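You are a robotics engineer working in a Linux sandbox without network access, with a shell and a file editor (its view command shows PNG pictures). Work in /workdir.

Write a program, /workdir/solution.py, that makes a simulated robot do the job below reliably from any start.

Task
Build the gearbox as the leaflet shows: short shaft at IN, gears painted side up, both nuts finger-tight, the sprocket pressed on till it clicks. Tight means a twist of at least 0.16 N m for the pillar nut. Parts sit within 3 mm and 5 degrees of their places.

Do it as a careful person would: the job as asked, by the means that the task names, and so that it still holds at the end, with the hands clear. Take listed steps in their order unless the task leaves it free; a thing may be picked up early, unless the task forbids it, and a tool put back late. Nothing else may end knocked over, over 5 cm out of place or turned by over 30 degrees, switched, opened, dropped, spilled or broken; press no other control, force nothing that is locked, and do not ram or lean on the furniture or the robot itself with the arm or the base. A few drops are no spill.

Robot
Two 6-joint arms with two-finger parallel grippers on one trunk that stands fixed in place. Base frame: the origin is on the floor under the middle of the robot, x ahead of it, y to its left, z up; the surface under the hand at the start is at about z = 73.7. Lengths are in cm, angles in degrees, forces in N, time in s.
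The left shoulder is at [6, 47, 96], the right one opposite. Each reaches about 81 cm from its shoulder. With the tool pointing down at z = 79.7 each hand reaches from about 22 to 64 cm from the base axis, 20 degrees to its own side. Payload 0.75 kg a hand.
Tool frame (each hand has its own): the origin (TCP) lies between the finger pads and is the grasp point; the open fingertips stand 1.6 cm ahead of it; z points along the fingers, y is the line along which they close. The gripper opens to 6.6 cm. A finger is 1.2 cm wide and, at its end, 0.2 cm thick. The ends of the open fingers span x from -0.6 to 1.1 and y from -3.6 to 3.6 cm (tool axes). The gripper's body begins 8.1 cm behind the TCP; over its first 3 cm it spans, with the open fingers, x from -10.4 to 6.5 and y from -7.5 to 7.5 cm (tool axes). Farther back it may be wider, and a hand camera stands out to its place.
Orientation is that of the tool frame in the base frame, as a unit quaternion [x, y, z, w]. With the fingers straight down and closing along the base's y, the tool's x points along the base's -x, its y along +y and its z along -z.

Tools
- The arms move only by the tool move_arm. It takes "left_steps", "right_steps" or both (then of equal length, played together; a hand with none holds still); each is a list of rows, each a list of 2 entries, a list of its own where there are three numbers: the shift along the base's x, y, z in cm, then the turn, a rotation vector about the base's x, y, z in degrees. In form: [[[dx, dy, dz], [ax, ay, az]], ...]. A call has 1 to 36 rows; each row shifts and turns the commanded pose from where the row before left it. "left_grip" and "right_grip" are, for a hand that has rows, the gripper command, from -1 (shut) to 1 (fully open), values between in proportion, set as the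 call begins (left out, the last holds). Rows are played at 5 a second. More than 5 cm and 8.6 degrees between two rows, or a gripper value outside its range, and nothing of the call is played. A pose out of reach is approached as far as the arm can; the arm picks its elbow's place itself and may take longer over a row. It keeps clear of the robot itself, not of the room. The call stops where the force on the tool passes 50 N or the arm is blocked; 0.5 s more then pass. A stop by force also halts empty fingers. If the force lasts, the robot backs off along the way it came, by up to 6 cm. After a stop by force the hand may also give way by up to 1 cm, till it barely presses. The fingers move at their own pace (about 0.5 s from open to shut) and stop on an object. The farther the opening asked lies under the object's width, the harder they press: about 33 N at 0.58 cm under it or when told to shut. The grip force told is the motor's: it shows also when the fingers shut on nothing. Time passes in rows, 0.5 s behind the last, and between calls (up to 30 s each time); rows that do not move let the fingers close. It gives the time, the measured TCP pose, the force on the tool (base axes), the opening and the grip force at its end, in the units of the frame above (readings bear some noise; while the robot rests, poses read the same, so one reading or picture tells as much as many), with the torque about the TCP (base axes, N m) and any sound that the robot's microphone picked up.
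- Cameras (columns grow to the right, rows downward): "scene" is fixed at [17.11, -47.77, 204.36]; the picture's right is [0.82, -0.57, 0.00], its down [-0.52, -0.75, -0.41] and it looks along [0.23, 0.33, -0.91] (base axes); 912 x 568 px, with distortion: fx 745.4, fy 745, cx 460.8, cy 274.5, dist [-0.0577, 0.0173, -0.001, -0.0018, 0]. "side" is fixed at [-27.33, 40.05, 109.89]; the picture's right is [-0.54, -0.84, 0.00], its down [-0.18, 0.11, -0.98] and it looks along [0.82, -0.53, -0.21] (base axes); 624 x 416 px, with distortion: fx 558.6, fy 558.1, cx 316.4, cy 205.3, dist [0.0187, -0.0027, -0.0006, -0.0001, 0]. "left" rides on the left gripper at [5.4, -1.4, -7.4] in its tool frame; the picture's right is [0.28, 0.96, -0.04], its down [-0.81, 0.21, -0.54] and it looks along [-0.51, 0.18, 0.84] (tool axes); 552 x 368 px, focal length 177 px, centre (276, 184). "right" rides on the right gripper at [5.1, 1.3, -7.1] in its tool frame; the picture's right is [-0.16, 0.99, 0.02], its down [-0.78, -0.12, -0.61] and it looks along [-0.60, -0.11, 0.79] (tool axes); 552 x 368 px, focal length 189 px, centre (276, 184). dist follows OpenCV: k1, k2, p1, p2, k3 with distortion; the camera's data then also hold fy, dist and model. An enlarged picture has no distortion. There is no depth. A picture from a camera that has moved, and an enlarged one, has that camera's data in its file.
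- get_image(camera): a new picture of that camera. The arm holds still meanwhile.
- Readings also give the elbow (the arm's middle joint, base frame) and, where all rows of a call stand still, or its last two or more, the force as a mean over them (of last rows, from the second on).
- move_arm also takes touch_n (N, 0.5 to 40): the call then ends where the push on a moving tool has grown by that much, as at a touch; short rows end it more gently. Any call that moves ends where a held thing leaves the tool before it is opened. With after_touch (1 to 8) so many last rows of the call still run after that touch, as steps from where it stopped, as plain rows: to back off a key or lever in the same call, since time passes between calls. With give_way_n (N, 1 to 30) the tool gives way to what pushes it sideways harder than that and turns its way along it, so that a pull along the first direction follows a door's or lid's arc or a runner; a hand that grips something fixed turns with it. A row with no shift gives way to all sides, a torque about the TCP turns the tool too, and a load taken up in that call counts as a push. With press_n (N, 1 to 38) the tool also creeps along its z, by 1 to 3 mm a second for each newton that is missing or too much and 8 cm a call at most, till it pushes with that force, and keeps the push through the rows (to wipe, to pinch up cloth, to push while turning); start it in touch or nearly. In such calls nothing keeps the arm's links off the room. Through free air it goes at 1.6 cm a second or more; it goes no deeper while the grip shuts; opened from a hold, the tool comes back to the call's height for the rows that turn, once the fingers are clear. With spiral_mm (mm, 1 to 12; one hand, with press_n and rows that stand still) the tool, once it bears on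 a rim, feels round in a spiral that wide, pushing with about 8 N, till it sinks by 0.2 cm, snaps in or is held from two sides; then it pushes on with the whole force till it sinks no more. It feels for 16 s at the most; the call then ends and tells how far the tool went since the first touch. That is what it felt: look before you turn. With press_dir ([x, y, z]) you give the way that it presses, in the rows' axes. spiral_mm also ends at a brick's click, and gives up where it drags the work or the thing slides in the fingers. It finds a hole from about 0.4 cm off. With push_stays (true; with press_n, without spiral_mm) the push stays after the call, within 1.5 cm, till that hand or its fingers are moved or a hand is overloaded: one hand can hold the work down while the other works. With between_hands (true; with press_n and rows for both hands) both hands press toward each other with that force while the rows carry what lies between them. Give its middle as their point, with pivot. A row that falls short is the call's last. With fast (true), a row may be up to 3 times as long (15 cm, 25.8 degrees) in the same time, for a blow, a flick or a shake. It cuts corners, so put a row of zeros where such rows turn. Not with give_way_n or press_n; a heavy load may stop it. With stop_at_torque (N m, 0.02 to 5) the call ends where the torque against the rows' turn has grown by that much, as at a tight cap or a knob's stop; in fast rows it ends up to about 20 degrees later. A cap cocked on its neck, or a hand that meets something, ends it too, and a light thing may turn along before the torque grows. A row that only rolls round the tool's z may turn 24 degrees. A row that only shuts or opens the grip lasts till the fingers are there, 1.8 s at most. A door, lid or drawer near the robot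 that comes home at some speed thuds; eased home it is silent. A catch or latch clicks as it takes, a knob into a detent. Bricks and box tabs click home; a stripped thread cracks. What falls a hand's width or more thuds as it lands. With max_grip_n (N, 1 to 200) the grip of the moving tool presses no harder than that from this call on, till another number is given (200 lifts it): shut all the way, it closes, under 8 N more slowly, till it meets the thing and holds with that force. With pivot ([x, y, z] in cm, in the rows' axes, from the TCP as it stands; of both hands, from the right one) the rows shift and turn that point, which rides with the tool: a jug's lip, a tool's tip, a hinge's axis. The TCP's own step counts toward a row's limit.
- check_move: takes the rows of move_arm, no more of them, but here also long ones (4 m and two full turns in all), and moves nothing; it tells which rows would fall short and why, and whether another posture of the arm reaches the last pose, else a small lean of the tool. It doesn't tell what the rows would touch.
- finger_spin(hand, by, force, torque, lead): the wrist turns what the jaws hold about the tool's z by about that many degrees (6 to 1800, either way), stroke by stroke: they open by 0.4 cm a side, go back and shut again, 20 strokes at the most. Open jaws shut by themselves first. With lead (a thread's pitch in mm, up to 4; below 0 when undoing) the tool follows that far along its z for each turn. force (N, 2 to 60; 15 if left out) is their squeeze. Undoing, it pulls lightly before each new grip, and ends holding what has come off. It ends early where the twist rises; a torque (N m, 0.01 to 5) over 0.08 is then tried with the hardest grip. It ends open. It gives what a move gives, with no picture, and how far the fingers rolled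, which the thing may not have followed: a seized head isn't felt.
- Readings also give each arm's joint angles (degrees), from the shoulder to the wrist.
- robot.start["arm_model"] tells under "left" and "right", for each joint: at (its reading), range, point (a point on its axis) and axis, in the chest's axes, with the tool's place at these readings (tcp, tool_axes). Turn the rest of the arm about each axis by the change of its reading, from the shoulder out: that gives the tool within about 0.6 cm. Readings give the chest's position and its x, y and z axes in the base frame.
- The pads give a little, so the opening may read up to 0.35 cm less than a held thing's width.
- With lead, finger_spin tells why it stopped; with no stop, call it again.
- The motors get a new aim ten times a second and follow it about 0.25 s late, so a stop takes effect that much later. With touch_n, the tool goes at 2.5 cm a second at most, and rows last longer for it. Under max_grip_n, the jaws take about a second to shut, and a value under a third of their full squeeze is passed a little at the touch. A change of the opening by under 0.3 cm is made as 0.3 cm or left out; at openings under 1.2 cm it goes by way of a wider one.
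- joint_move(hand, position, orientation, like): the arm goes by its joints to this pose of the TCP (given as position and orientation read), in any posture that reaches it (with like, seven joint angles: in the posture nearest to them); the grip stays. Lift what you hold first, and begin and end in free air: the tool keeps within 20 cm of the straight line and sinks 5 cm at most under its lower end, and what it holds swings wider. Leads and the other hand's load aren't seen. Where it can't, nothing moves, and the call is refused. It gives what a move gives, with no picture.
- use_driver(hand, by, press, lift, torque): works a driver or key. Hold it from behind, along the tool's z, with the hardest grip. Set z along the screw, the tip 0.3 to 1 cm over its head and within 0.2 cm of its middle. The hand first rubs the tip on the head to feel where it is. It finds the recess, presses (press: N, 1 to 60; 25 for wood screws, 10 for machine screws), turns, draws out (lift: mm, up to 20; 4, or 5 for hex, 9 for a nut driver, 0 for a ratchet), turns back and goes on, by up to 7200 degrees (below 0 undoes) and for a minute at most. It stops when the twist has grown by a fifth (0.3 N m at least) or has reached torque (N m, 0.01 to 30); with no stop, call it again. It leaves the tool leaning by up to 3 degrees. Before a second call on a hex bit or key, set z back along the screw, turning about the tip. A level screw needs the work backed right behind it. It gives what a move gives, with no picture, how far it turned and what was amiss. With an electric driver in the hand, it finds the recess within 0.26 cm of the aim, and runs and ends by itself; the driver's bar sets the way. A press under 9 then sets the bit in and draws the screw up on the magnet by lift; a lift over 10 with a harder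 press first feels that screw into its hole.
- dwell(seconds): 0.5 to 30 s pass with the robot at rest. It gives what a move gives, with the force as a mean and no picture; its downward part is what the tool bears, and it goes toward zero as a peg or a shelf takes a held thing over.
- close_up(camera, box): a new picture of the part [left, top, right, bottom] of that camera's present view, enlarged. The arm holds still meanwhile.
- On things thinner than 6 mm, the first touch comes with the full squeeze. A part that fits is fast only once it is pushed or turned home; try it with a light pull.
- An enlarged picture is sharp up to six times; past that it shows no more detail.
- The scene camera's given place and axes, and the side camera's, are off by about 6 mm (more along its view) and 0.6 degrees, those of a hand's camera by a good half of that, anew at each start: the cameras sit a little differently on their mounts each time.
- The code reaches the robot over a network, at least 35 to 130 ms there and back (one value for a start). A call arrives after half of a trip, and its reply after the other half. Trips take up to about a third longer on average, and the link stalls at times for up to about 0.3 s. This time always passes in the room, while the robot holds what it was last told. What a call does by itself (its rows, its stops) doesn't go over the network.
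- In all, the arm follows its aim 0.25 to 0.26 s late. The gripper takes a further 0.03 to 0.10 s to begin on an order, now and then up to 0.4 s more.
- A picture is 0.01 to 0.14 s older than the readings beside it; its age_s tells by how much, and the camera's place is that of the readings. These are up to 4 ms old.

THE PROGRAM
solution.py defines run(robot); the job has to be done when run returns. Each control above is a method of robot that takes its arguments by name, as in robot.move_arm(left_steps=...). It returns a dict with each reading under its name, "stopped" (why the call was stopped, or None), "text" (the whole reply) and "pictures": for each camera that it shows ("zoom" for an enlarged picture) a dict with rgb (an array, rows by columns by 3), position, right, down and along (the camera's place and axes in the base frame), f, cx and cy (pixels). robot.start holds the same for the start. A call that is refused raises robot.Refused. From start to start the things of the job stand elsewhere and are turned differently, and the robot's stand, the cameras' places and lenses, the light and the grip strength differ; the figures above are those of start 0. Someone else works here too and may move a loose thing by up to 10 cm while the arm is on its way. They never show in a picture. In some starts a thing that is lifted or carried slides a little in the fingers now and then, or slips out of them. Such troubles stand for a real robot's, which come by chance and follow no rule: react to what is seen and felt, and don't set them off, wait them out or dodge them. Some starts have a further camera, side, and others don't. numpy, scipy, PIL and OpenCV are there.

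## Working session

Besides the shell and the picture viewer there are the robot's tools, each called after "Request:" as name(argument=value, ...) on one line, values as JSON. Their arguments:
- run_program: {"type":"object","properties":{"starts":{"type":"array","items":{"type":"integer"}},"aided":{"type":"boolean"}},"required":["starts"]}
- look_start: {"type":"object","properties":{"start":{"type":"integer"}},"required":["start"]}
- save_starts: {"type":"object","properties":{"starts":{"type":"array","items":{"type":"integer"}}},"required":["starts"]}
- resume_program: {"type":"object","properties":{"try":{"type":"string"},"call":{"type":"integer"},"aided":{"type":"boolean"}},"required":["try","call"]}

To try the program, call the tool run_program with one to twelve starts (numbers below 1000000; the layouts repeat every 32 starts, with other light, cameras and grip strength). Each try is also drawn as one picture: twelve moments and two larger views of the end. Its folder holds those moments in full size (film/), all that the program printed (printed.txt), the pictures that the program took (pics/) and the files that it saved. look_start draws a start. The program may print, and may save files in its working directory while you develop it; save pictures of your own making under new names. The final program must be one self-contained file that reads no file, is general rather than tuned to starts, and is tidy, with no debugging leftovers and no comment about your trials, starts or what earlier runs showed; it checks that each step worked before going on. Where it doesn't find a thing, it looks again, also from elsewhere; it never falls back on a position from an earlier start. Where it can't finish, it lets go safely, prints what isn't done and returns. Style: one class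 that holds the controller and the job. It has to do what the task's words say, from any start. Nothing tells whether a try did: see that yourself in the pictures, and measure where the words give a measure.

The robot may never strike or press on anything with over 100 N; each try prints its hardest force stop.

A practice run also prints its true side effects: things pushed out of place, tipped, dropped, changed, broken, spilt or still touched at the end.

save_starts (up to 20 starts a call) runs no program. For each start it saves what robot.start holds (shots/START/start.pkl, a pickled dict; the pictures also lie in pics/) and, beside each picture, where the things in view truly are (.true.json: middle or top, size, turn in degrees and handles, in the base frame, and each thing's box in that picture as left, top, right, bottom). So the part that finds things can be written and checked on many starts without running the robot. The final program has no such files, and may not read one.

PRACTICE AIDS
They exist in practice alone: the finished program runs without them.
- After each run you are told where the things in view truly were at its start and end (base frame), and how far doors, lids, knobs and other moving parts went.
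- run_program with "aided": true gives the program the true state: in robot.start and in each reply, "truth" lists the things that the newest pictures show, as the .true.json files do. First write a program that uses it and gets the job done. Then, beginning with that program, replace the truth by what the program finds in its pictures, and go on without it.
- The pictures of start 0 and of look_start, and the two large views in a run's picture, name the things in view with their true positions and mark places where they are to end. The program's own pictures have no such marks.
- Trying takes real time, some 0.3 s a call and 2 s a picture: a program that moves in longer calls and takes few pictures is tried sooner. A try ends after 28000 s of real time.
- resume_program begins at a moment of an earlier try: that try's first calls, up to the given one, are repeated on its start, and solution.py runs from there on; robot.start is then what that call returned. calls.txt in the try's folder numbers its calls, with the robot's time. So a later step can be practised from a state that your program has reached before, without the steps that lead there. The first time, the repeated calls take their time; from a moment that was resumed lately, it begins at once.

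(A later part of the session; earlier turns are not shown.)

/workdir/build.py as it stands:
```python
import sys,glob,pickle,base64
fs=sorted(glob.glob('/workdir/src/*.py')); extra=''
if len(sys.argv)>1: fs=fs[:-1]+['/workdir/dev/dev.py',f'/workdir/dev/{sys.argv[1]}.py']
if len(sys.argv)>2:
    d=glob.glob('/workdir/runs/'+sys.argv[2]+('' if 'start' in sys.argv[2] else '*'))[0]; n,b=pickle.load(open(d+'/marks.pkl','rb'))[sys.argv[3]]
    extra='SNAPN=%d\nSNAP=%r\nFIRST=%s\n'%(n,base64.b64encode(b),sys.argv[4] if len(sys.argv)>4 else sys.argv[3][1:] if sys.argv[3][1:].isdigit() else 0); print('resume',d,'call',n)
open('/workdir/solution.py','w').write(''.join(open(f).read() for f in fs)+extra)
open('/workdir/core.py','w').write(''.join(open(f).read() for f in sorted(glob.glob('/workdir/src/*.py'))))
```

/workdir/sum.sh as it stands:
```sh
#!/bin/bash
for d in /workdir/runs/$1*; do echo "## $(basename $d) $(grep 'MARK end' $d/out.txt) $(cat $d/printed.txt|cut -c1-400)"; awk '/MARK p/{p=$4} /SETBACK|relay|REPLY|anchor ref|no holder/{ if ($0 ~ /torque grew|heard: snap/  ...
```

```bash
cd /workdir && cp solution.py tmp/final_v2.py && cp -r src tmp/src_v8 && python3 build.py full
```

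```text
(no output)
```

Request:
run_program(starts=[64,65,66,67,69,70,71,72,73,74,78,24], aided=true)

```text
start 64: the program ran to its end; ended at 1459 s after 909 calls; force stops 0; side effects: none; picture: runs/040_start64/film.png
truly, at the start (base frame, cm): short shaft middle [57.1, 19.8, 78.1], turned -83.0 degrees; long shaft middle [57.8, 14.6, 78.9], turned -83.0 degrees; small red gear middle [55.0, 10.4, 74.4], turned 148.0 degrees; large red gear middle [38.1, -11.3, 74.4], turned -75.0 degrees; large yellow gear middle [45.5, 12.2, 74.4], turned 136.0 degrees; small yellow gear middle [45.2, -13.9, 74.4], turned -45.0 degrees; small blue gear middle [62.2, -22.5, 74.4], turned -50.0 degrees; large blue gear middle [44.7, -24.5, 74.4], turned -99.0 degrees; ball bearing middle [51.4, 17.2, 74.4], turned 104.0 degrees; ball bearing middle [53.8, -30.3, 74.4], turned 38.0 degrees; bearing plate middle [39.6, 3.8, 74.3], turned -81.0 degrees; pillar nut middle [59.9, -16.9, 74.4], turned 128.0 degrees; pillar nut middle [44.4, 1.1, 74.4], turned 175.0 degrees; chain sprocket middle [33.0, 6.0, 74.4], turned 137.0 degrees; oil pipe middle [43.1, -43.2, 76.8], turned -83.0 degrees; tappet bucket middle [47.7, -41.4, 75.1], turned -36.0 degrees
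truly, at the end (base frame, cm): short shaft middle [52.6, -0.1, 78.7], turned -88.0 degrees; long shaft middle [53.1, -4.0, 79.4], turned -72.0 degrees; small red gear middle [52.6, -0.1, 77.7], turned 159.0 degrees; large red gear middle [53.2, -4.0, 77.7], turned -114.0 degrees; large yellow gear middle [52.6, -0.1, 79.0], turned 166.0 degrees; small yellow gear middle [53.2, -4.0, 79.0], turned -45.0 degrees; small blue gear middle [52.6, -0.1, 80.4], turned -10.0 degrees; large blue gear middle [53.1, -4.0, 80.4], turned -174.0 degrees; ball bearing middle [52.6, -0.1, 81.6], turned 119.0 degrees; ball bearing middle [53.1, -4.0, 81.7], turned 158.0 degrees; bearing plate middle [52.8, -2.0, 82.2], turned -83.0 degrees; pillar nut middle [53.8, -9.0, 83.4], turned -17.0 degrees; pillar nut middle [52.0, 4.9, 83.4], turned -21.0 degrees; chain sprocket middle [53.1, -4.0, 83.6], turned 113.0 degrees; oil pipe middle [43.1, -43.2, 76.8], turned -83.0 degrees; tappet bucket middle [47.7, -41.4, 75.1], turned -36.0 degrees

start 65: the program ran to its end; ended at 1114 s after 642 calls; force stops 0; side effects: none; picture: runs/040_start65/film.png
truly, at the start (base frame, cm): short shaft middle [58.9, -5.4, 78.9], turned -103.0 degrees; long shaft middle [60.2, 0.0, 79.7], turned -103.0 degrees; small red gear middle [29.6, -34.4, 75.0], turned -79.0 degrees; large red gear middle [58.5, -15.9, 75.0], turned -126.0 degrees; large yellow gear middle [29.2, -23.4, 75.0], turned 9.0 degrees; small yellow gear middle [44.5, -34.3, 75.0], turned -21.0 degrees; small blue gear middle [51.4, -4.1, 75.0], turned -89.0 degrees; large blue gear middle [39.1, -19.8, 75.0], turned 12.0 degrees; ball bearing middle [45.3, 1.7, 74.9], turned -35.0 degrees;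 ball bearing middle [49.6, -41.6, 74.9], turned 169.0 degrees; bearing plate middle [34.1, -9.5, 74.9], turned -101.0 degrees; pillar nut middle [49.7, 5.6, 75.0], turned -33.0 degrees; pillar nut middle [33.3, 8.0, 75.0], turned -66.0 degrees; chain sprocket middle [56.5, -28.6, 75.0], turned -111.0 degrees
truly, at the end (base frame, cm): short shaft middle [49.0, -17.1, 79.4], turned -74.0 degrees; long shaft middle [48.0, -21.2, 80.2], turned -78.0 degrees; small red gear middle [49.0, -17.1, 78.4], turned -175.0 degrees; large red gear middle [48.1, -21.2, 78.4], turned -36.0 degrees; large yellow gear middle [49.0, -17.1, 79.8], turned -51.0 degrees; small yellow gear middle [48.1, -21.2, 79.8], turned -45.0 degrees; small blue gear middle [49.0, -17.1, 81.2], turned -9.0 degrees; large blue gear middle [48.0, -21.2, 81.2], turned 137.0 degrees; ball bearing middle [48.0, -21.2, 82.6], turned -19.0 degrees; ball bearing middle [49.0, -17.1, 82.7], turned 153.0 degrees; bearing plate middle [48.5, -19.1, 83.2], turned -103.0 degrees; pillar nut middle [46.9, -26.3, 84.4], turned 25.0 degrees; pillar nut middle [50.2, -12.0, 84.4], turned -45.0 degrees; chain sprocket middle [48.0, -21.2, 84.6], turned -82.0 degrees; oil pipe middle [25.0, -54.3, 77.8], turned -103.0 degrees; tappet bucket middle [34.5, -50.1, 75.5], turned -161.0 degrees

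start 66: the program ran to its end; ended at 1411 s after 761 calls; force stops 0; side effects: none; picture: runs/040_start66/film.png
truly, at the start (base frame, cm): short shaft middle [49.7, 33.7, 77.6], turned -80.0 degrees; long shaft middle [50.6, 28.5, 78.4], turned -80.0 degrees; small red gear middle [26.1, 31.2, 73.9], turned -24.0 degrees; large red gear middle [39.1, 2.8, 73.9], turned -129.0 degrees; large yellow gear middle [41.1, 27.3, 73.9], turned 151.0 degrees; small yellow gear middle [30.5, -12.6, 73.9], turned -47.0 degrees; small blue gear middle [39.5, 34.7, 73.9], turned 142.0 degrees; large blue gear middle [43.1, -3.8, 73.9], turned 14.0 degrees; ball bearing middle [58.4, -11.7, 73.8], turned -168.0 degrees; ball bearing middle [41.9, -10.8, 73.8], turned 133.0 degrees; bearing plate middle [28.4, 21.6, 73.8], turned 69.0 degrees; pillar nut middle [47.9, -14.9, 73.9], turned 54.0 degrees; pillar nut middle [55.2, 17.1, 73.9], turned -106.0 degrees; chain sprocket middle [52.9, -3.1, 73.9], turned -114.0 degrees; oil pipe middle [38.2, -29.8, 76.6], turned -80.0 degrees; tappet bucket middle [49.7, -19.4, 74.5], turned -22.0 degrees
truly, at the end (base frame, cm): short shaft middle [46.0, 13.6, 78.2], turned -70.0 degrees; long shaft middle [46.7, 9.7, 79.0], turned -81.0 degrees; small red gear middle [46.0, 13.7, 77.2], turned 110.0 degrees; large red gear middle [46.7, 9.7, 77.2], turned 140.0 degrees; large yellow gear middle [46.0, 13.6, 78.6], turned 161.0 degrees; small yellow gear middle [46.6, 9.7, 78.6], turned -42.0 degrees; small blue gear middle [46.0, 13.6, 79.9], turned 170.0 degrees; large blue gear middle [46.6, 9.7, 79.9], turned -38.0 degrees; ball bearing middle [46.6, 9.7, 81.2], turned -112.0 degrees; ball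 bearing middle [46.0, 13.7, 81.2], turned 113.0 degrees; bearing plate middle [46.3, 11.7, 81.8], turned 100.0 degrees; pillar nut middle [47.5, 4.7, 83.0], turned -81.0 degrees; pillar nut middle [45.1, 18.6, 83.0], turned 1.0 degrees; chain sprocket middle [46.7, 9.7, 83.2], turned -96.0 degrees; camshaft middle [40.5, -48.9, 76.8], turned -80.0 degrees; oil pipe middle [38.2, -29.8, 76.6], turned -80.0 degrees

start 67: the program ran to its end; ended at 1672 s after 966 calls; force stops 0; side effects: none; picture: runs/040_start67/film.png
truly, at the start (base frame, cm): short shaft middle [58.4, 12.0, 78.3], turned -84.0 degrees; long shaft middle [57.8, 17.6, 79.1], turned -84.0 degrees; small red gear middle [43.7, -14.5, 74.4], turned -7.0 degrees; large red gear middle [37.6, 19.3, 74.4], turned -154.0 degrees; large yellow gear middle [43.6, -33.4, 74.4], turned 95.0 degrees; small yellow gear middle [42.6, -23.2, 74.4], turned 155.0 degrees; small blue gear middle [39.3, 10.8, 74.4], turned -152.0 degrees; large blue gear middle [63.5, -14.0, 74.4], turned -88.0 degrees; ball bearing middle [53.1, -28.4, 74.3], turned -156.0 degrees; ball bearing middle [44.5, 19.0, 74.3], turned 157.0 degrees; bearing plate middle [38.9, -1.8, 74.3], turned -107.0 degrees; pillar nut middle [58.0, -21.1, 74.4], turned -14.0 degrees; pillar nut middle [32.9, 9.6, 74.4], turned 15.0 degrees; chain sprocket middle [47.4, 13.1, 74.4], turned -20.0 degrees; orange plug lead middle [55.9, 49.4, 74.0]
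truly, at the end (base frame, cm): short shaft middle [53.0, -2.3, 78.9], turned -68.0 degrees; long shaft middle [53.5, -6.4, 79.7], turned -73.0 degrees; small red gear middle [53.0, -2.3, 77.9], turned -26.0 degrees; large red gear middle [53.4, -6.5, 77.9], turned -174.0 degrees; large yellow gear middle [53.0, -2.3, 79.3], turned -115.0 degrees; small yellow gear middle [53.5, -6.5, 79.3], turned 141.0 degrees; small blue gear middle [53.0, -2.3, 80.7], turned -118.0 degrees; large blue gear middle [53.4, -6.5, 80.7], turned -58.0 degrees; ball bearing middle [53.4, -6.5, 82.0], turned -38.0 degrees; ball bearing middle [53.0, -2.3, 82.0], turned -163.0 degrees; bearing plate middle [53.2, -4.4, 82.6], turned -83.0 degrees; pillar nut middle [54.0, -11.7, 83.9], turned -48.0 degrees; pillar nut middle [52.4, 3.0, 83.9], turned 21.0 degrees; chain sprocket middle [53.5, -6.4, 84.1], turned 10.0 degrees; oil pipe middle [42.7, -45.3, 77.2], turned -84.0 degrees; tappet bucket middle [50.4, -47.8, 75.0], turned -72.0 degrees

start 69: the program ran to its end; ended at 1173 s after 672 calls; force stops 0; side effects: none; picture: runs/040_start69/film.png
truly, at the start (base frame, cm): short shaft middle [50.8, 14.5, 78.5], turned -90.0 degrees; long shaft middle [50.8, 20.1, 79.3], turned -90.0 degrees; small red gear middle [43.9, -16.8, 74.6], turned -157.0 degrees; large red gear middle [32.3, -20.0, 74.6], turned 18.0 degrees; large yellow gear middle [38.9, 13.3, 74.6], turned 30.0 degrees; small yellow gear middle [45.9, 12.8, 74.6], turned -86.0 degrees; small blue gear middle [42.8, 21.5, 74.6], turned -72.0 degrees; large blue gear middle [24.8, -21.2, 74.6], turned -69.0 degrees; ball bearing middle [39.4, -26.7, 74.6], turned -25.0 degrees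; ball bearing middle [52.3, -8.7, 74.6], turned 3.0 degrees; bearing plate middle [28.7, 1.7, 74.5], turned 81.0 degrees; pillar nut middle [38.9, 19.6, 74.6], turned 46.0 degrees; pillar nut middle [31.3, 15.4, 74.6], turned 60.0 degrees; chain sprocket middle [33.3, -11.6, 74.7], turned 173.0 degrees; tappet bucket middle [36.5, -35.0, 75.2], turned -49.0 degrees; tappet bucket middle [44.2, -34.1, 75.2], turned -88.0 degrees
truly, at the end (base frame, cm): short shaft middle [43.8, 0.9, 79.1], turned -92.0 degrees; long shaft middle [43.8, -3.3, 79.9], turned -82.0 degrees; small red gear middle [43.8, 0.9, 78.1], turned 177.0 degrees; large red gear middle [43.8, -3.2, 78.1], turned -36.0 degrees; large yellow gear middle [43.9, 0.9, 79.5], turned 33.0 degrees; small yellow gear middle [43.8, -3.3, 79.5], turned -116.0 degrees; small blue gear middle [43.8, 0.9, 80.9], turned -64.0 degrees; large blue gear middle [43.8, -3.2, 80.9], turned -144.0 degrees; ball bearing middle [43.8, 0.9, 82.3], turned -149.0 degrees; ball bearing middle [43.8, -3.3, 82.2], turned 9.0 degrees; bearing plate middle [43.8, -1.2, 82.8], turned 90.0 degrees; pillar nut middle [43.8, -8.6, 84.1], turned -9.0 degrees; pillar nut middle [43.8, 6.2, 84.1], turned 13.0 degrees; chain sprocket middle [43.8, -3.3, 84.3], turned 147.0 degrees; oil pipe middle [28.9, -40.8, 77.2], turned -90.0 degrees; tappet bucket middle [33.2, -45.3, 75.2], turned -42.0 degrees

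start 70: the program ran to its end; ended at 1472 s after 807 calls; force stops 0; side effects: none; picture: runs/040_start70/film.png
truly, at the start (base frame, cm): short shaft middle [52.3, 19.3, 79.3], turned -78.0 degrees; long shaft middle [51.3, 24.5, 80.1], turned -78.0 degrees; small red gear middle [38.7, 20.1, 75.6], turned 117.0 degrees; large red gear middle [55.4, -26.6, 75.6], turned -92.0 degrees; large yellow gear middle [61.6, -20.7, 75.6], turned 66.0 degrees; small yellow gear middle [33.6, 9.6, 75.6], turned 21.0 degrees; small blue gear middle [54.5, 13.1, 75.6], turned -99.0 degrees; large blue gear middle [53.0, -17.3, 75.6], turned -162.0 degrees; ball bearing middle [33.9, 26.8, 75.5], turned 108.0 degrees; ball bearing middle [43.2, -21.9, 75.5], turned 58.0 degrees; bearing plate middle [33.9, 1.9, 75.5], turned -10.0 degrees; pillar nut middle [40.3, -11.2, 75.6], turned -74.0 degrees; pillar nut middle [27.9, 19.9, 75.6], turned 153.0 degrees; chain sprocket middle [56.8, -10.6, 75.6], turned 87.0 degrees; oil pipe middle [42.0, -39.4, 78.2], turned -78.0 degrees; tappet bucket middle [47.0, -33.8, 76.3], turned -116.0 degrees
truly, at the end (base frame, cm): short shaft middle [48.3, 4.4, 79.9], turned -79.0 degrees; long shaft middle [49.1, 0.4, 80.7], turned -69.0 degrees; small red gear middle [48.3, 4.4, 78.9], turned 161.0 degrees; large red gear middle [49.1, 0.4, 78.9], turned 27.0 degrees; large yellow gear middle [48.3, 4.4, 80.3], turned 155.0 degrees; small yellow gear middle [49.1, 0.5, 80.3], turned 69.0 degrees; small blue gear middle [48.3, 4.4, 81.6], turned -135.0 degrees; large blue gear middle [49.1, 0.4, 81.6], turned 141.0 degrees; ball bearing middle [48.3, 4.4, 82.9], turned 168.0 degrees; ball bearing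 middle [49.1, 0.4, 82.9], turned -8.0 degrees; bearing plate middle [48.6, 2.4, 83.4], turned -78.0 degrees; pillar nut middle [50.1, -4.5, 84.7], turned 5.0 degrees; pillar nut middle [47.3, 9.3, 84.7], turned -32.0 degrees; chain sprocket middle [49.1, 0.4, 84.9], turned 96.0 degrees; oil pipe middle [42.0, -39.4, 78.2], turned -78.0 degrees; camshaft middle [44.9, -58.3, 78.4], turned -78.0 degrees

start 71: the program ran to its end; ended at 1330 s after 758 calls; force stops 0; side effects: none; picture: runs/040_start71/film.png
truly, at the start (base frame, cm): short shaft middle [54.0, 19.5, 79.2], turned -89.0 degrees; long shaft middle [53.8, 25.0, 80.0], turned -89.0 degrees; small red gear middle [31.5, 27.1, 75.3], turned 23.0 degrees; large red gear middle [38.1, 22.8, 75.3], turned 37.0 degrees; large yellow gear middle [45.9, 23.6, 75.3], turned -111.0 degrees; small yellow gear middle [37.3, -12.9, 75.3], turned -32.0 degrees; small blue gear middle [30.3, 15.5, 75.3], turned -133.0 degrees; large blue gear middle [39.0, -7.0, 75.3], turned -96.0 degrees; ball bearing middle [55.4, -4.0, 75.2], turned -17.0 degrees; ball bearing middle [46.7, -19.4, 75.2], turned 119.0 degrees; bearing plate middle [32.9, 6.0, 75.2], turned -144.0 degrees; pillar nut middle [59.2, 27.3, 75.3], turned 131.0 degrees; pillar nut middle [30.7, -23.0, 75.3], turned -99.0 degrees; chain sprocket middle [49.9, -12.5, 75.3], turned 84.0 degrees; oil pipe middle [33.4, -36.3, 77.9], turned -89.0 degrees; tappet bucket middle [48.1, -27.9, 75.9], turned -67.0 degrees
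truly, at the end (base frame, cm): short shaft middle [47.3, 5.7, 79.8], turned -89.0 degrees; long shaft middle [47.4, 1.5, 80.6], turned -94.0 degrees; small red gear middle [47.3, 5.7, 78.7], turned 66.0 degrees; large red gear middle [47.5, 1.5, 78.7], turned 107.0 degrees; large yellow gear middle [47.3, 5.7, 80.1], turned -104.0 degrees; small yellow gear middle [47.4, 1.5, 80.1], turned -52.0 degrees; small blue gear middle [47.3, 5.7, 81.5], turned -75.0 degrees; large blue gear middle [47.4, 1.5, 81.5], turned -10.0 degrees; ball bearing middle [47.4, 1.5, 82.9], turned -4.0 degrees; ball bearing middle [47.3, 5.7, 82.9], turned -123.0 degrees; bearing plate middle [47.3, 3.6, 83.5], turned -88.0 degrees; pillar nut middle [47.2, 10.9, 84.8], turned -102.0 degrees; pillar nut middle [47.6, -3.8, 84.8], turned -47.0 degrees; chain sprocket middle [47.4, 1.5, 85.0], turned 58.0 degrees; oil pipe middle [33.4, -36.3, 77.9], turned -89.0 degrees; camshaft middle [32.9, -55.5, 78.0], turned -89.0 degrees

start 72: the program ran to its end; ended at 1544 s after 883 calls; force stops 0; side effects: none; picture: runs/040_start72/film.png
truly, at the start (base frame, cm): short shaft middle [61.9, 11.2, 78.3], turned -101.0 degrees; long shaft middle [60.9, 5.9, 79.1], turned -101.0 degrees; small red gear middle [48.1, 15.0, 74.6], turned 153.0 degrees; large red gear middle [41.4, -15.6, 74.6], turned -138.0 degrees; large yellow gear middle [34.3, -33.0, 74.6], turned -97.0 degrees; small yellow gear middle [43.3, -24.9, 74.6], turned -107.0 degrees; small blue gear middle [45.5, 10.1, 74.6], turned 174.0 degrees; large blue gear middle [47.1, -36.0, 74.6], turned -60.0 degrees; ball bearing middle [50.6, -46.4, 74.5], turned 145.0 degrees; ball bearing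 middle [55.2, 13.7, 74.5], turned -110.0 degrees; bearing plate middle [36.5, 7.4, 74.5], turned -114.0 degrees; pillar nut middle [51.6, 4.3, 74.6], turned -60.0 degrees; pillar nut middle [40.1, 21.4, 74.6], turned -88.0 degrees; chain sprocket middle [38.4, -22.0, 74.6], turned -80.0 degrees; gearbox leaflet middle [66.8, -22.7, 87.3], turned -104.0 degrees; oil pipe middle [28.8, -44.3, 77.4], turned -101.0 degrees
truly, at the end (base frame, cm): short shaft middle [51.4, -6.3, 78.9], turned -83.0 degrees; long shaft middle [50.6, -10.3, 79.7], turned -105.0 degrees; small red gear middle [51.4, -6.3, 77.9], turned 97.0 degrees; large red gear middle [50.6, -10.3, 77.9], turned -24.0 degrees; large yellow gear middle [51.4, -6.3, 79.3], turned -172.0 degrees; small yellow gear middle [50.6, -10.3, 79.3], turned -132.0 degrees; small blue gear middle [51.4, -6.3, 80.6], turned -174.0 degrees; large blue gear middle [50.6, -10.2, 80.6], turned 99.0 degrees; ball bearing middle [50.6, -10.3, 81.9], turned -175.0 degrees; ball bearing middle [51.4, -6.3, 81.9], turned -70.0 degrees; bearing plate middle [51.0, -8.2, 82.4], turned -101.0 degrees; pillar nut middle [49.7, -15.2, 83.7], turned -155.0 degrees; pillar nut middle [52.3, -1.3, 83.7], turned -94.0 degrees; chain sprocket middle [50.6, -10.3, 83.9], turned -124.0 degrees; oil pipe middle [28.8, -44.3, 77.4], turned -101.0 degrees; tappet bucket middle [34.2, -44.7, 75.3], turned -101.0 degrees

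start 73: the program ran to its end; ended at 1296 s after 732 calls; force stops 0; side effects: none; picture: runs/040_start73/film.png
truly, at the start (base frame, cm): short shaft middle [57.3, 17.7, 78.5], turned -97.0 degrees; long shaft middle [56.7, 12.5, 79.3], turned -97.0 degrees; small red gear middle [34.1, 20.9, 74.8], turned 55.0 degrees; large red gear middle [35.5, -18.7, 74.8], turned -30.0 degrees; large yellow gear middle [42.0, -29.1, 74.8], turned -121.0 degrees; small yellow gear middle [36.8, -7.0, 74.8], turned 102.0 degrees; small blue gear middle [40.4, 9.0, 74.8], turned 91.0 degrees; large blue gear middle [48.8, 11.5, 74.8], turned 99.0 degrees; ball bearing middle [58.4, -26.4, 74.8], turned -95.0 degrees; ball bearing middle [41.3, 3.8, 74.8], turned 79.0 degrees; bearing plate middle [57.7, -6.8, 74.8], turned 79.0 degrees; pillar nut middle [49.6, -15.4, 74.8], turned -49.0 degrees; pillar nut middle [29.7, 15.8, 74.8], turned 68.0 degrees; chain sprocket middle [45.0, -17.5, 74.9], turned 128.0 degrees; oil pipe middle [28.2, -39.9, 77.8], turned -97.0 degrees; tappet bucket middle [37.1, -40.3, 75.6], turned -117.0 degrees
truly, at the end (base frame, cm): short shaft middle [48.1, -0.4, 79.1], turned -122.0 degrees; long shaft middle [47.6, -4.4, 79.9], turned -105.0 degrees; small red gear middle [48.1, -0.4, 78.1], turned 97.0 degrees; large red gear middle [47.6, -4.4, 78.1], turned -82.0 degrees; large yellow gear middle [48.0, -0.4, 79.5], turned 165.0 degrees; small yellow gear middle [47.6, -4.4, 79.5], turned 90.0 degrees; small blue gear middle [48.1, -0.4, 80.8], turned 106.0 degrees; large blue gear middle [47.6, -4.4, 80.8], turned 103.0 degrees; ball bearing middle [48.1, -0.4, 82.1], turned -101.0 degrees; ball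 bearing middle [47.6, -4.4, 82.1], turned 159.0 degrees; bearing plate middle [47.9, -2.4, 82.6], turned 83.0 degrees; pillar nut middle [47.0, -9.3, 83.8], turned -174.0 degrees; pillar nut middle [48.7, 4.5, 83.8], turned 17.0 degrees; chain sprocket middle [47.6, -4.4, 84.0], turned 105.0 degrees; oil pipe middle [28.2, -39.9, 77.8], turned -97.0 degrees; tappet bucket middle [32.7, -45.6, 75.6], turned -110.0 degrees

start 74: the program ran to its end; ended at 2479 s after 1363 calls; force stops 0; side effects: none; picture: runs/040_start74/film.png
truly, at the start (base frame, cm): short shaft middle [54.5, 22.9, 78.9], turned -89.0 degrees; long shaft middle [54.7, 17.3, 79.7], turned -89.0 degrees; small red gear middle [37.8, 4.1, 75.0], turned 8.0 degrees; large red gear middle [47.0, -23.3, 75.0], turned -142.0 degrees; large yellow gear middle [47.4, -13.2, 75.0], turned -22.0 degrees; small yellow gear middle [56.4, 11.3, 75.0], turned -5.0 degrees; small blue gear middle [43.3, 24.4, 75.0], turned 42.0 degrees; large blue gear middle [39.4, -10.0, 75.0], turned -132.0 degrees; ball bearing middle [56.9, -9.5, 75.0], turned -3.0 degrees; ball bearing middle [42.6, 17.9, 75.0], turned 72.0 degrees; bearing plate middle [31.1, 5.3, 74.9], turned -105.0 degrees; pillar nut middle [37.0, 24.6, 75.0], turned 59.0 degrees; pillar nut middle [58.4, -20.1, 75.0], turned -178.0 degrees; chain sprocket middle [29.6, -32.1, 75.1], turned -38.0 degrees; oil pipe middle [34.1, -38.5, 77.4], turned -89.0 degrees; tappet bucket middle [40.7, -35.7, 75.6], turned -37.0 degrees
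truly, at the end (base frame, cm): short shaft middle [48.0, 3.5, 79.5], turned -98.0 degrees; long shaft middle [48.1, -0.7, 80.3], turned -91.0 degrees; small red gear middle [48.0, 3.5, 78.5], turned 13.0 degrees; large red gear middle [48.2, -0.7, 78.5], turned -169.0 degrees; large yellow gear middle [48.0, 3.5, 79.9], turned -77.0 degrees; small yellow gear middle [48.1, -0.7, 79.9], turned -33.0 degrees; small blue gear middle [48.0, 3.5, 81.3], turned 69.0 degrees; large blue gear middle [48.1, -0.6, 81.3], turned 174.0 degrees; ball bearing middle [48.1, -0.7, 82.8], turned 23.0 degrees; ball bearing middle [48.0, 3.5, 82.7], turned 101.0 degrees; bearing plate middle [48.1, 1.4, 83.2], turned -88.0 degrees; pillar nut middle [47.9, 8.8, 85.2], turned 98.0 degrees; pillar nut middle [28.7, 0.6, 75.0], turned -21.0 degrees; chain sprocket middle [29.6, -32.1, 75.1], turned -38.0 degrees; oil pipe middle [34.1, -38.5, 77.4], turned -89.0 degrees; tappet bucket middle [41.7, -44.1, 75.6], turned -129.0 degrees
Stopped, as the nut won't start. Not done: nut, nut, sprocket.

start 78: the program ran to its end; ended at 3670 s after 867 calls; force stops 0; side effects: none; picture: runs/040_start78/film.png
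truly, at the start (base frame, cm): short shaft middle [63.6, 21.9, 78.7], turned -102.0 degrees; long shaft middle [62.4, 16.5, 79.5], turned -102.0 degrees; small red gear middle [52.6, 16.8, 74.9], turned -54.0 degrees; large red gear middle [44.7, -13.8, 74.9], turned 50.0 degrees; large yellow gear middle [49.7, -23.6, 74.9], turned -132.0 degrees; small yellow gear middle [59.1, -7.6, 74.9], turned -23.0 degrees; small blue gear middle [49.8, 25.0, 74.9], turned -107.0 degrees; large blue gear middle [30.6, -10.8, 74.9], turned 123.0 degrees; ball bearing middle [55.8, -30.1, 74.9], turned -77.0 degrees; ball bearing middle [42.3, -1.7, 74.9], turned -22.0 degrees; bearing plate middle [34.6, 6.3, 74.8], turned -108.0 degrees; pillar nut middle [36.3, 27.0, 74.9], turned 52.0 degrees; pillar nut middle [59.3, 4.6, 74.9], turned 33.0 degrees; chain sprocket middle [44.8, 10.1, 75.0], turned -118.0 degrees; oil pipe middle [29.2, -32.9, 77.7], turned -102.0 degrees; tappet bucket middle [38.3, -30.1, 75.6], turned -76.0 degrees
truly, at the end (base frame, cm): short shaft middle [64.7, 22.2, 80.9], turned -107.0 degrees; long shaft middle [62.4, 16.5, 79.5], turned -102.0 degrees; small red gear middle [52.6, 16.8, 74.9], turned -54.0 degrees; large red gear middle [44.7, -13.8, 74.9], turned 50.0 degrees; large yellow gear middle [49.7, -23.6, 74.9], turned -132.0 degrees; small yellow gear middle [59.1, -7.6, 74.9], turned -23.0 degrees; small blue gear middle [49.8, 25.0, 74.9], turned -107.0 degrees; large blue gear middle [30.6, -10.8, 74.9], turned 123.0 degrees; ball bearing middle [55.8, -30.1, 74.9], turned -77.0 degrees; ball bearing middle [42.3, -1.7, 74.9], turned -22.0 degrees; bearing plate middle [34.6, 6.3, 74.8], turned -108.0 degrees; pillar nut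 middle [36.3, 27.0, 74.9], turned 52.0 degrees; pillar nut middle [59.3, 4.6, 74.9], turned 33.0 degrees; chain sprocket middle [44.8, 10.1, 75.0], turned -118.0 degrees; oil pipe middle [29.2, -32.9, 77.7], turned -102.0 degrees; camshaft middle [24.2, -51.3, 77.6], turned -102.0 degrees
Stopped, as the short shaft is not in its socket. Not done: short shaft, long shaft, small red gear, large red gear, large yellow gear, small yellow gear, small blue gear, large blue gear, bearing, bearing, plate, nut, nut, sprocket.

start 24: the program ran to its end; ended at 1413 s after 761 calls; force stops 0; side effects: none; picture: runs/040_start24/film.png
truly, at the start (base frame, cm): short shaft middle [44.3, 31.6, 78.1], turned -76.0 degrees; long shaft middle [45.6, 26.5, 78.8], turned -76.0 degrees; small red gear middle [40.6, 23.2, 74.4], turned -162.0 degrees; large red gear middle [53.7, 35.6, 74.4], turned 46.0 degrees; large yellow gear middle [31.2, 21.0, 74.4], turned 22.0 degrees; small yellow gear middle [29.5, -1.5, 74.4], turned -46.0 degrees; small blue gear middle [55.6, -2.5, 74.4], turned 59.0 degrees; large blue gear middle [30.6, 29.7, 74.4], turned -25.0 degrees; ball bearing middle [48.3, -20.0, 74.3], turned -104.0 degrees; ball bearing middle [32.1, -11.8, 74.3], turned 82.0 degrees; bearing plate middle [23.1, 12.5, 74.3], turned 87.0 degrees; pillar nut middle [25.8, 28.3, 74.4], turned 24.0 degrees; pillar nut middle [54.5, -14.2, 74.4], turned -167.0 degrees; chain sprocket middle [49.8, -9.5, 74.4], turned -55.0 degrees; tappet bucket middle [43.5, -25.2, 75.1], turned -101.0 degrees; oil pipe middle [38.1, -32.6, 77.0], turned -76.0 degrees
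truly, at the end (base frame, cm): short shaft middle [42.3, 11.3, 78.6], turned -111.0 degrees; long shaft middle [43.3, 7.5, 79.4], turned -70.0 degrees; small red gear middle [42.3, 11.4, 77.7], turned -97.0 degrees; large red gear middle [43.3, 7.5, 77.7], turned 31.0 degrees; large yellow gear middle [42.3, 11.3, 79.0], turned 56.0 degrees; small yellow gear middle [43.3, 7.5, 79.0], turned -5.0 degrees; small blue gear middle [42.3, 11.3, 80.3], turned 89.0 degrees; large blue gear middle [43.3, 7.5, 80.3], turned 45.0 degrees; ball bearing middle [43.3, 7.5, 81.6], turned 36.0 degrees; ball bearing middle [42.3, 11.3, 81.7], turned 78.0 degrees; bearing plate middle [42.7, 9.4, 82.2], turned 104.0 degrees; pillar nut middle [41.1, 16.2, 83.4], turned -149.0 degrees; pillar nut middle [44.5, 2.7, 83.4], turned -5.0 degrees; chain sprocket middle [43.3, 7.5, 83.6], turned -62.0 degrees; camshaft middle [41.9, -51.5, 77.4], turned -76.0 degrees; oil pipe middle [38.1, -32.6, 77.0], turned -76.0 degrees
```

```bash
cd /workdir && ./sum.sh 040 8 | grep -v relay
```

```text
## 040_start24 761 p256 MARK end t=1412 
   p10 425 p184 SETBACK the plate has slipped
## 040_start64 909 p255 MARK end t=1458 
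   p12 836 p232 REPLY stopped in row 9 (right hand): the held thing left the tool []
## 040_start65 642 p233 MARK end t=1113 
## 040_start66 761 p276 MARK end t=1411 
   p2 137 p77 REPLY stopped in row 6 (left hand): the held thing left the tool []
   p2 172 p101 SETBACK the small red gear is not where it was
## 040_start67 966 p268 MARK end t=1672 
   p6 287 p130 REPLY stopped in row 7 (left hand): the held thing left the tool []
## 040_start69 672 p231 MARK end t=1173 
## 040_start70 807 p283 MARK end t=1472 
   p7 281 p136 SETBACK the large blue gear is not where it was
   p10 449 p205 REPLY stopped in row 8 (left hand): the held thing left the tool []
## 040_start71 758 p229 MARK end t=1330 
## 040_start72 883 p239 MARK end t=1543 
## 040_start73 732 p227 MARK end t=1295 
## 040_start74 1363 p652 MARK end t=2479 Stopped, as the nut won't start. Not done: nut, nut, sprocket.
   p6 260 p125 REPLY stopped in row 7 (left hand): the held thing left the tool []
   p11 503 p225 SETBACK the nut is not on its seat
   p11 535 p247 SETBACK the nut is not where it was
   p11 564 p267 SETBACK the nut is not where it was
   p11 601 p291 SETBACK the nut is not where it was
   p11 667 p327 SETBACK the nut is not where it was
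   p11 775 p369 SETBACK the nut won't start
## 040_start78 867 p501 MARK end t=3669 Stopped, as the short shaft is not in its socket. Not done: short shaft, long shaft, small red gear, large red gear, large yellow gear, small yellow gear, small blue gear, large blue gear, bearing, bearing, plate, nut, nut, sprocket.
   p0 143 p67 SETBACK the short shaft won't start
   p0 173 p86 SETBACK the short shaft is not in its socket
   p0 230 p121 SETBACK the short shaft is not in its socket
   p0 288 p156 SETBACK the short shaft is not in its socket
   p0 346 p191 SETBACK the short shaft is not in its socket
   p0 404 p226 SETBACK the short shaft is not in its socket
   p0 462 p261 SETBACK the short shaft is not in its socket
   p0 521 p296 SETBACK the short shaft is not in its socket
```

```bash
cd /workdir && ls && ls runs | tail -30 && wc src/*
```

```text
build.py
cal.py
core.py
dev
dl.py
e1.py
e2.py
e3.py
e4.py
e5.py
e6.py
ed.py
explib.py
final.py
mont.py
pics
runs
shots
show.sh
solution.py
src
start0
stats.py
sum.sh
t1.py
t10.py
t11.py
t12.py
t13.py
t14.py
t15.py
t16.py
t2.py
t20.py
t21.py
t22.py
t23.py
t24.py
t25.py
t26.py
t27.py
t28.py
t29.py
t3.py
t30.py
t31.py
t32.py
t33.py
t34.py
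t35.py
t36.py
t37.py
t38.py
t39.py
t4.py
t40.py
t41.py
t42.py
t43.py
t44.py
t45.py
t46.py
t47.py
t48.py
t49.py
t5.py
t50.py
t51.py
t52.py
t53.py
t6.py
t7.py
t8.py
t9.py
tmp
035_start14
035_start26
035_start29
036_start14
037_start14
038_start12
038_start14
038_start15
038_start19
038_start24
038_start26
038_start29
038_start30
038_start4
038_start46
038_start58
038_start61
039_start30
040_start24
040_start64
040_start65
040_start66
040_start67
040_start69
040_start70
040_start71
040_start72
040_start73
040_start74
040_start78
    18    116    663 src/10_head.py
    53    140   1214 src/20_math.py
   245   1633  13091 src/25_edges.py
   201   1532  11132 src/30_models.py
   231   1455  12286 src/40_motion.py
   227   1632  14001 src/45_sight.py
   182   1274  11333 src/47_survey.py
   233   1834  14406 src/50_plan.py
   260   1610  15088 src/60_hand.py
   200    927   8997 src/70_job.py
     4      3     52 src/99_tail.py
  1854  12156 102263 total
```

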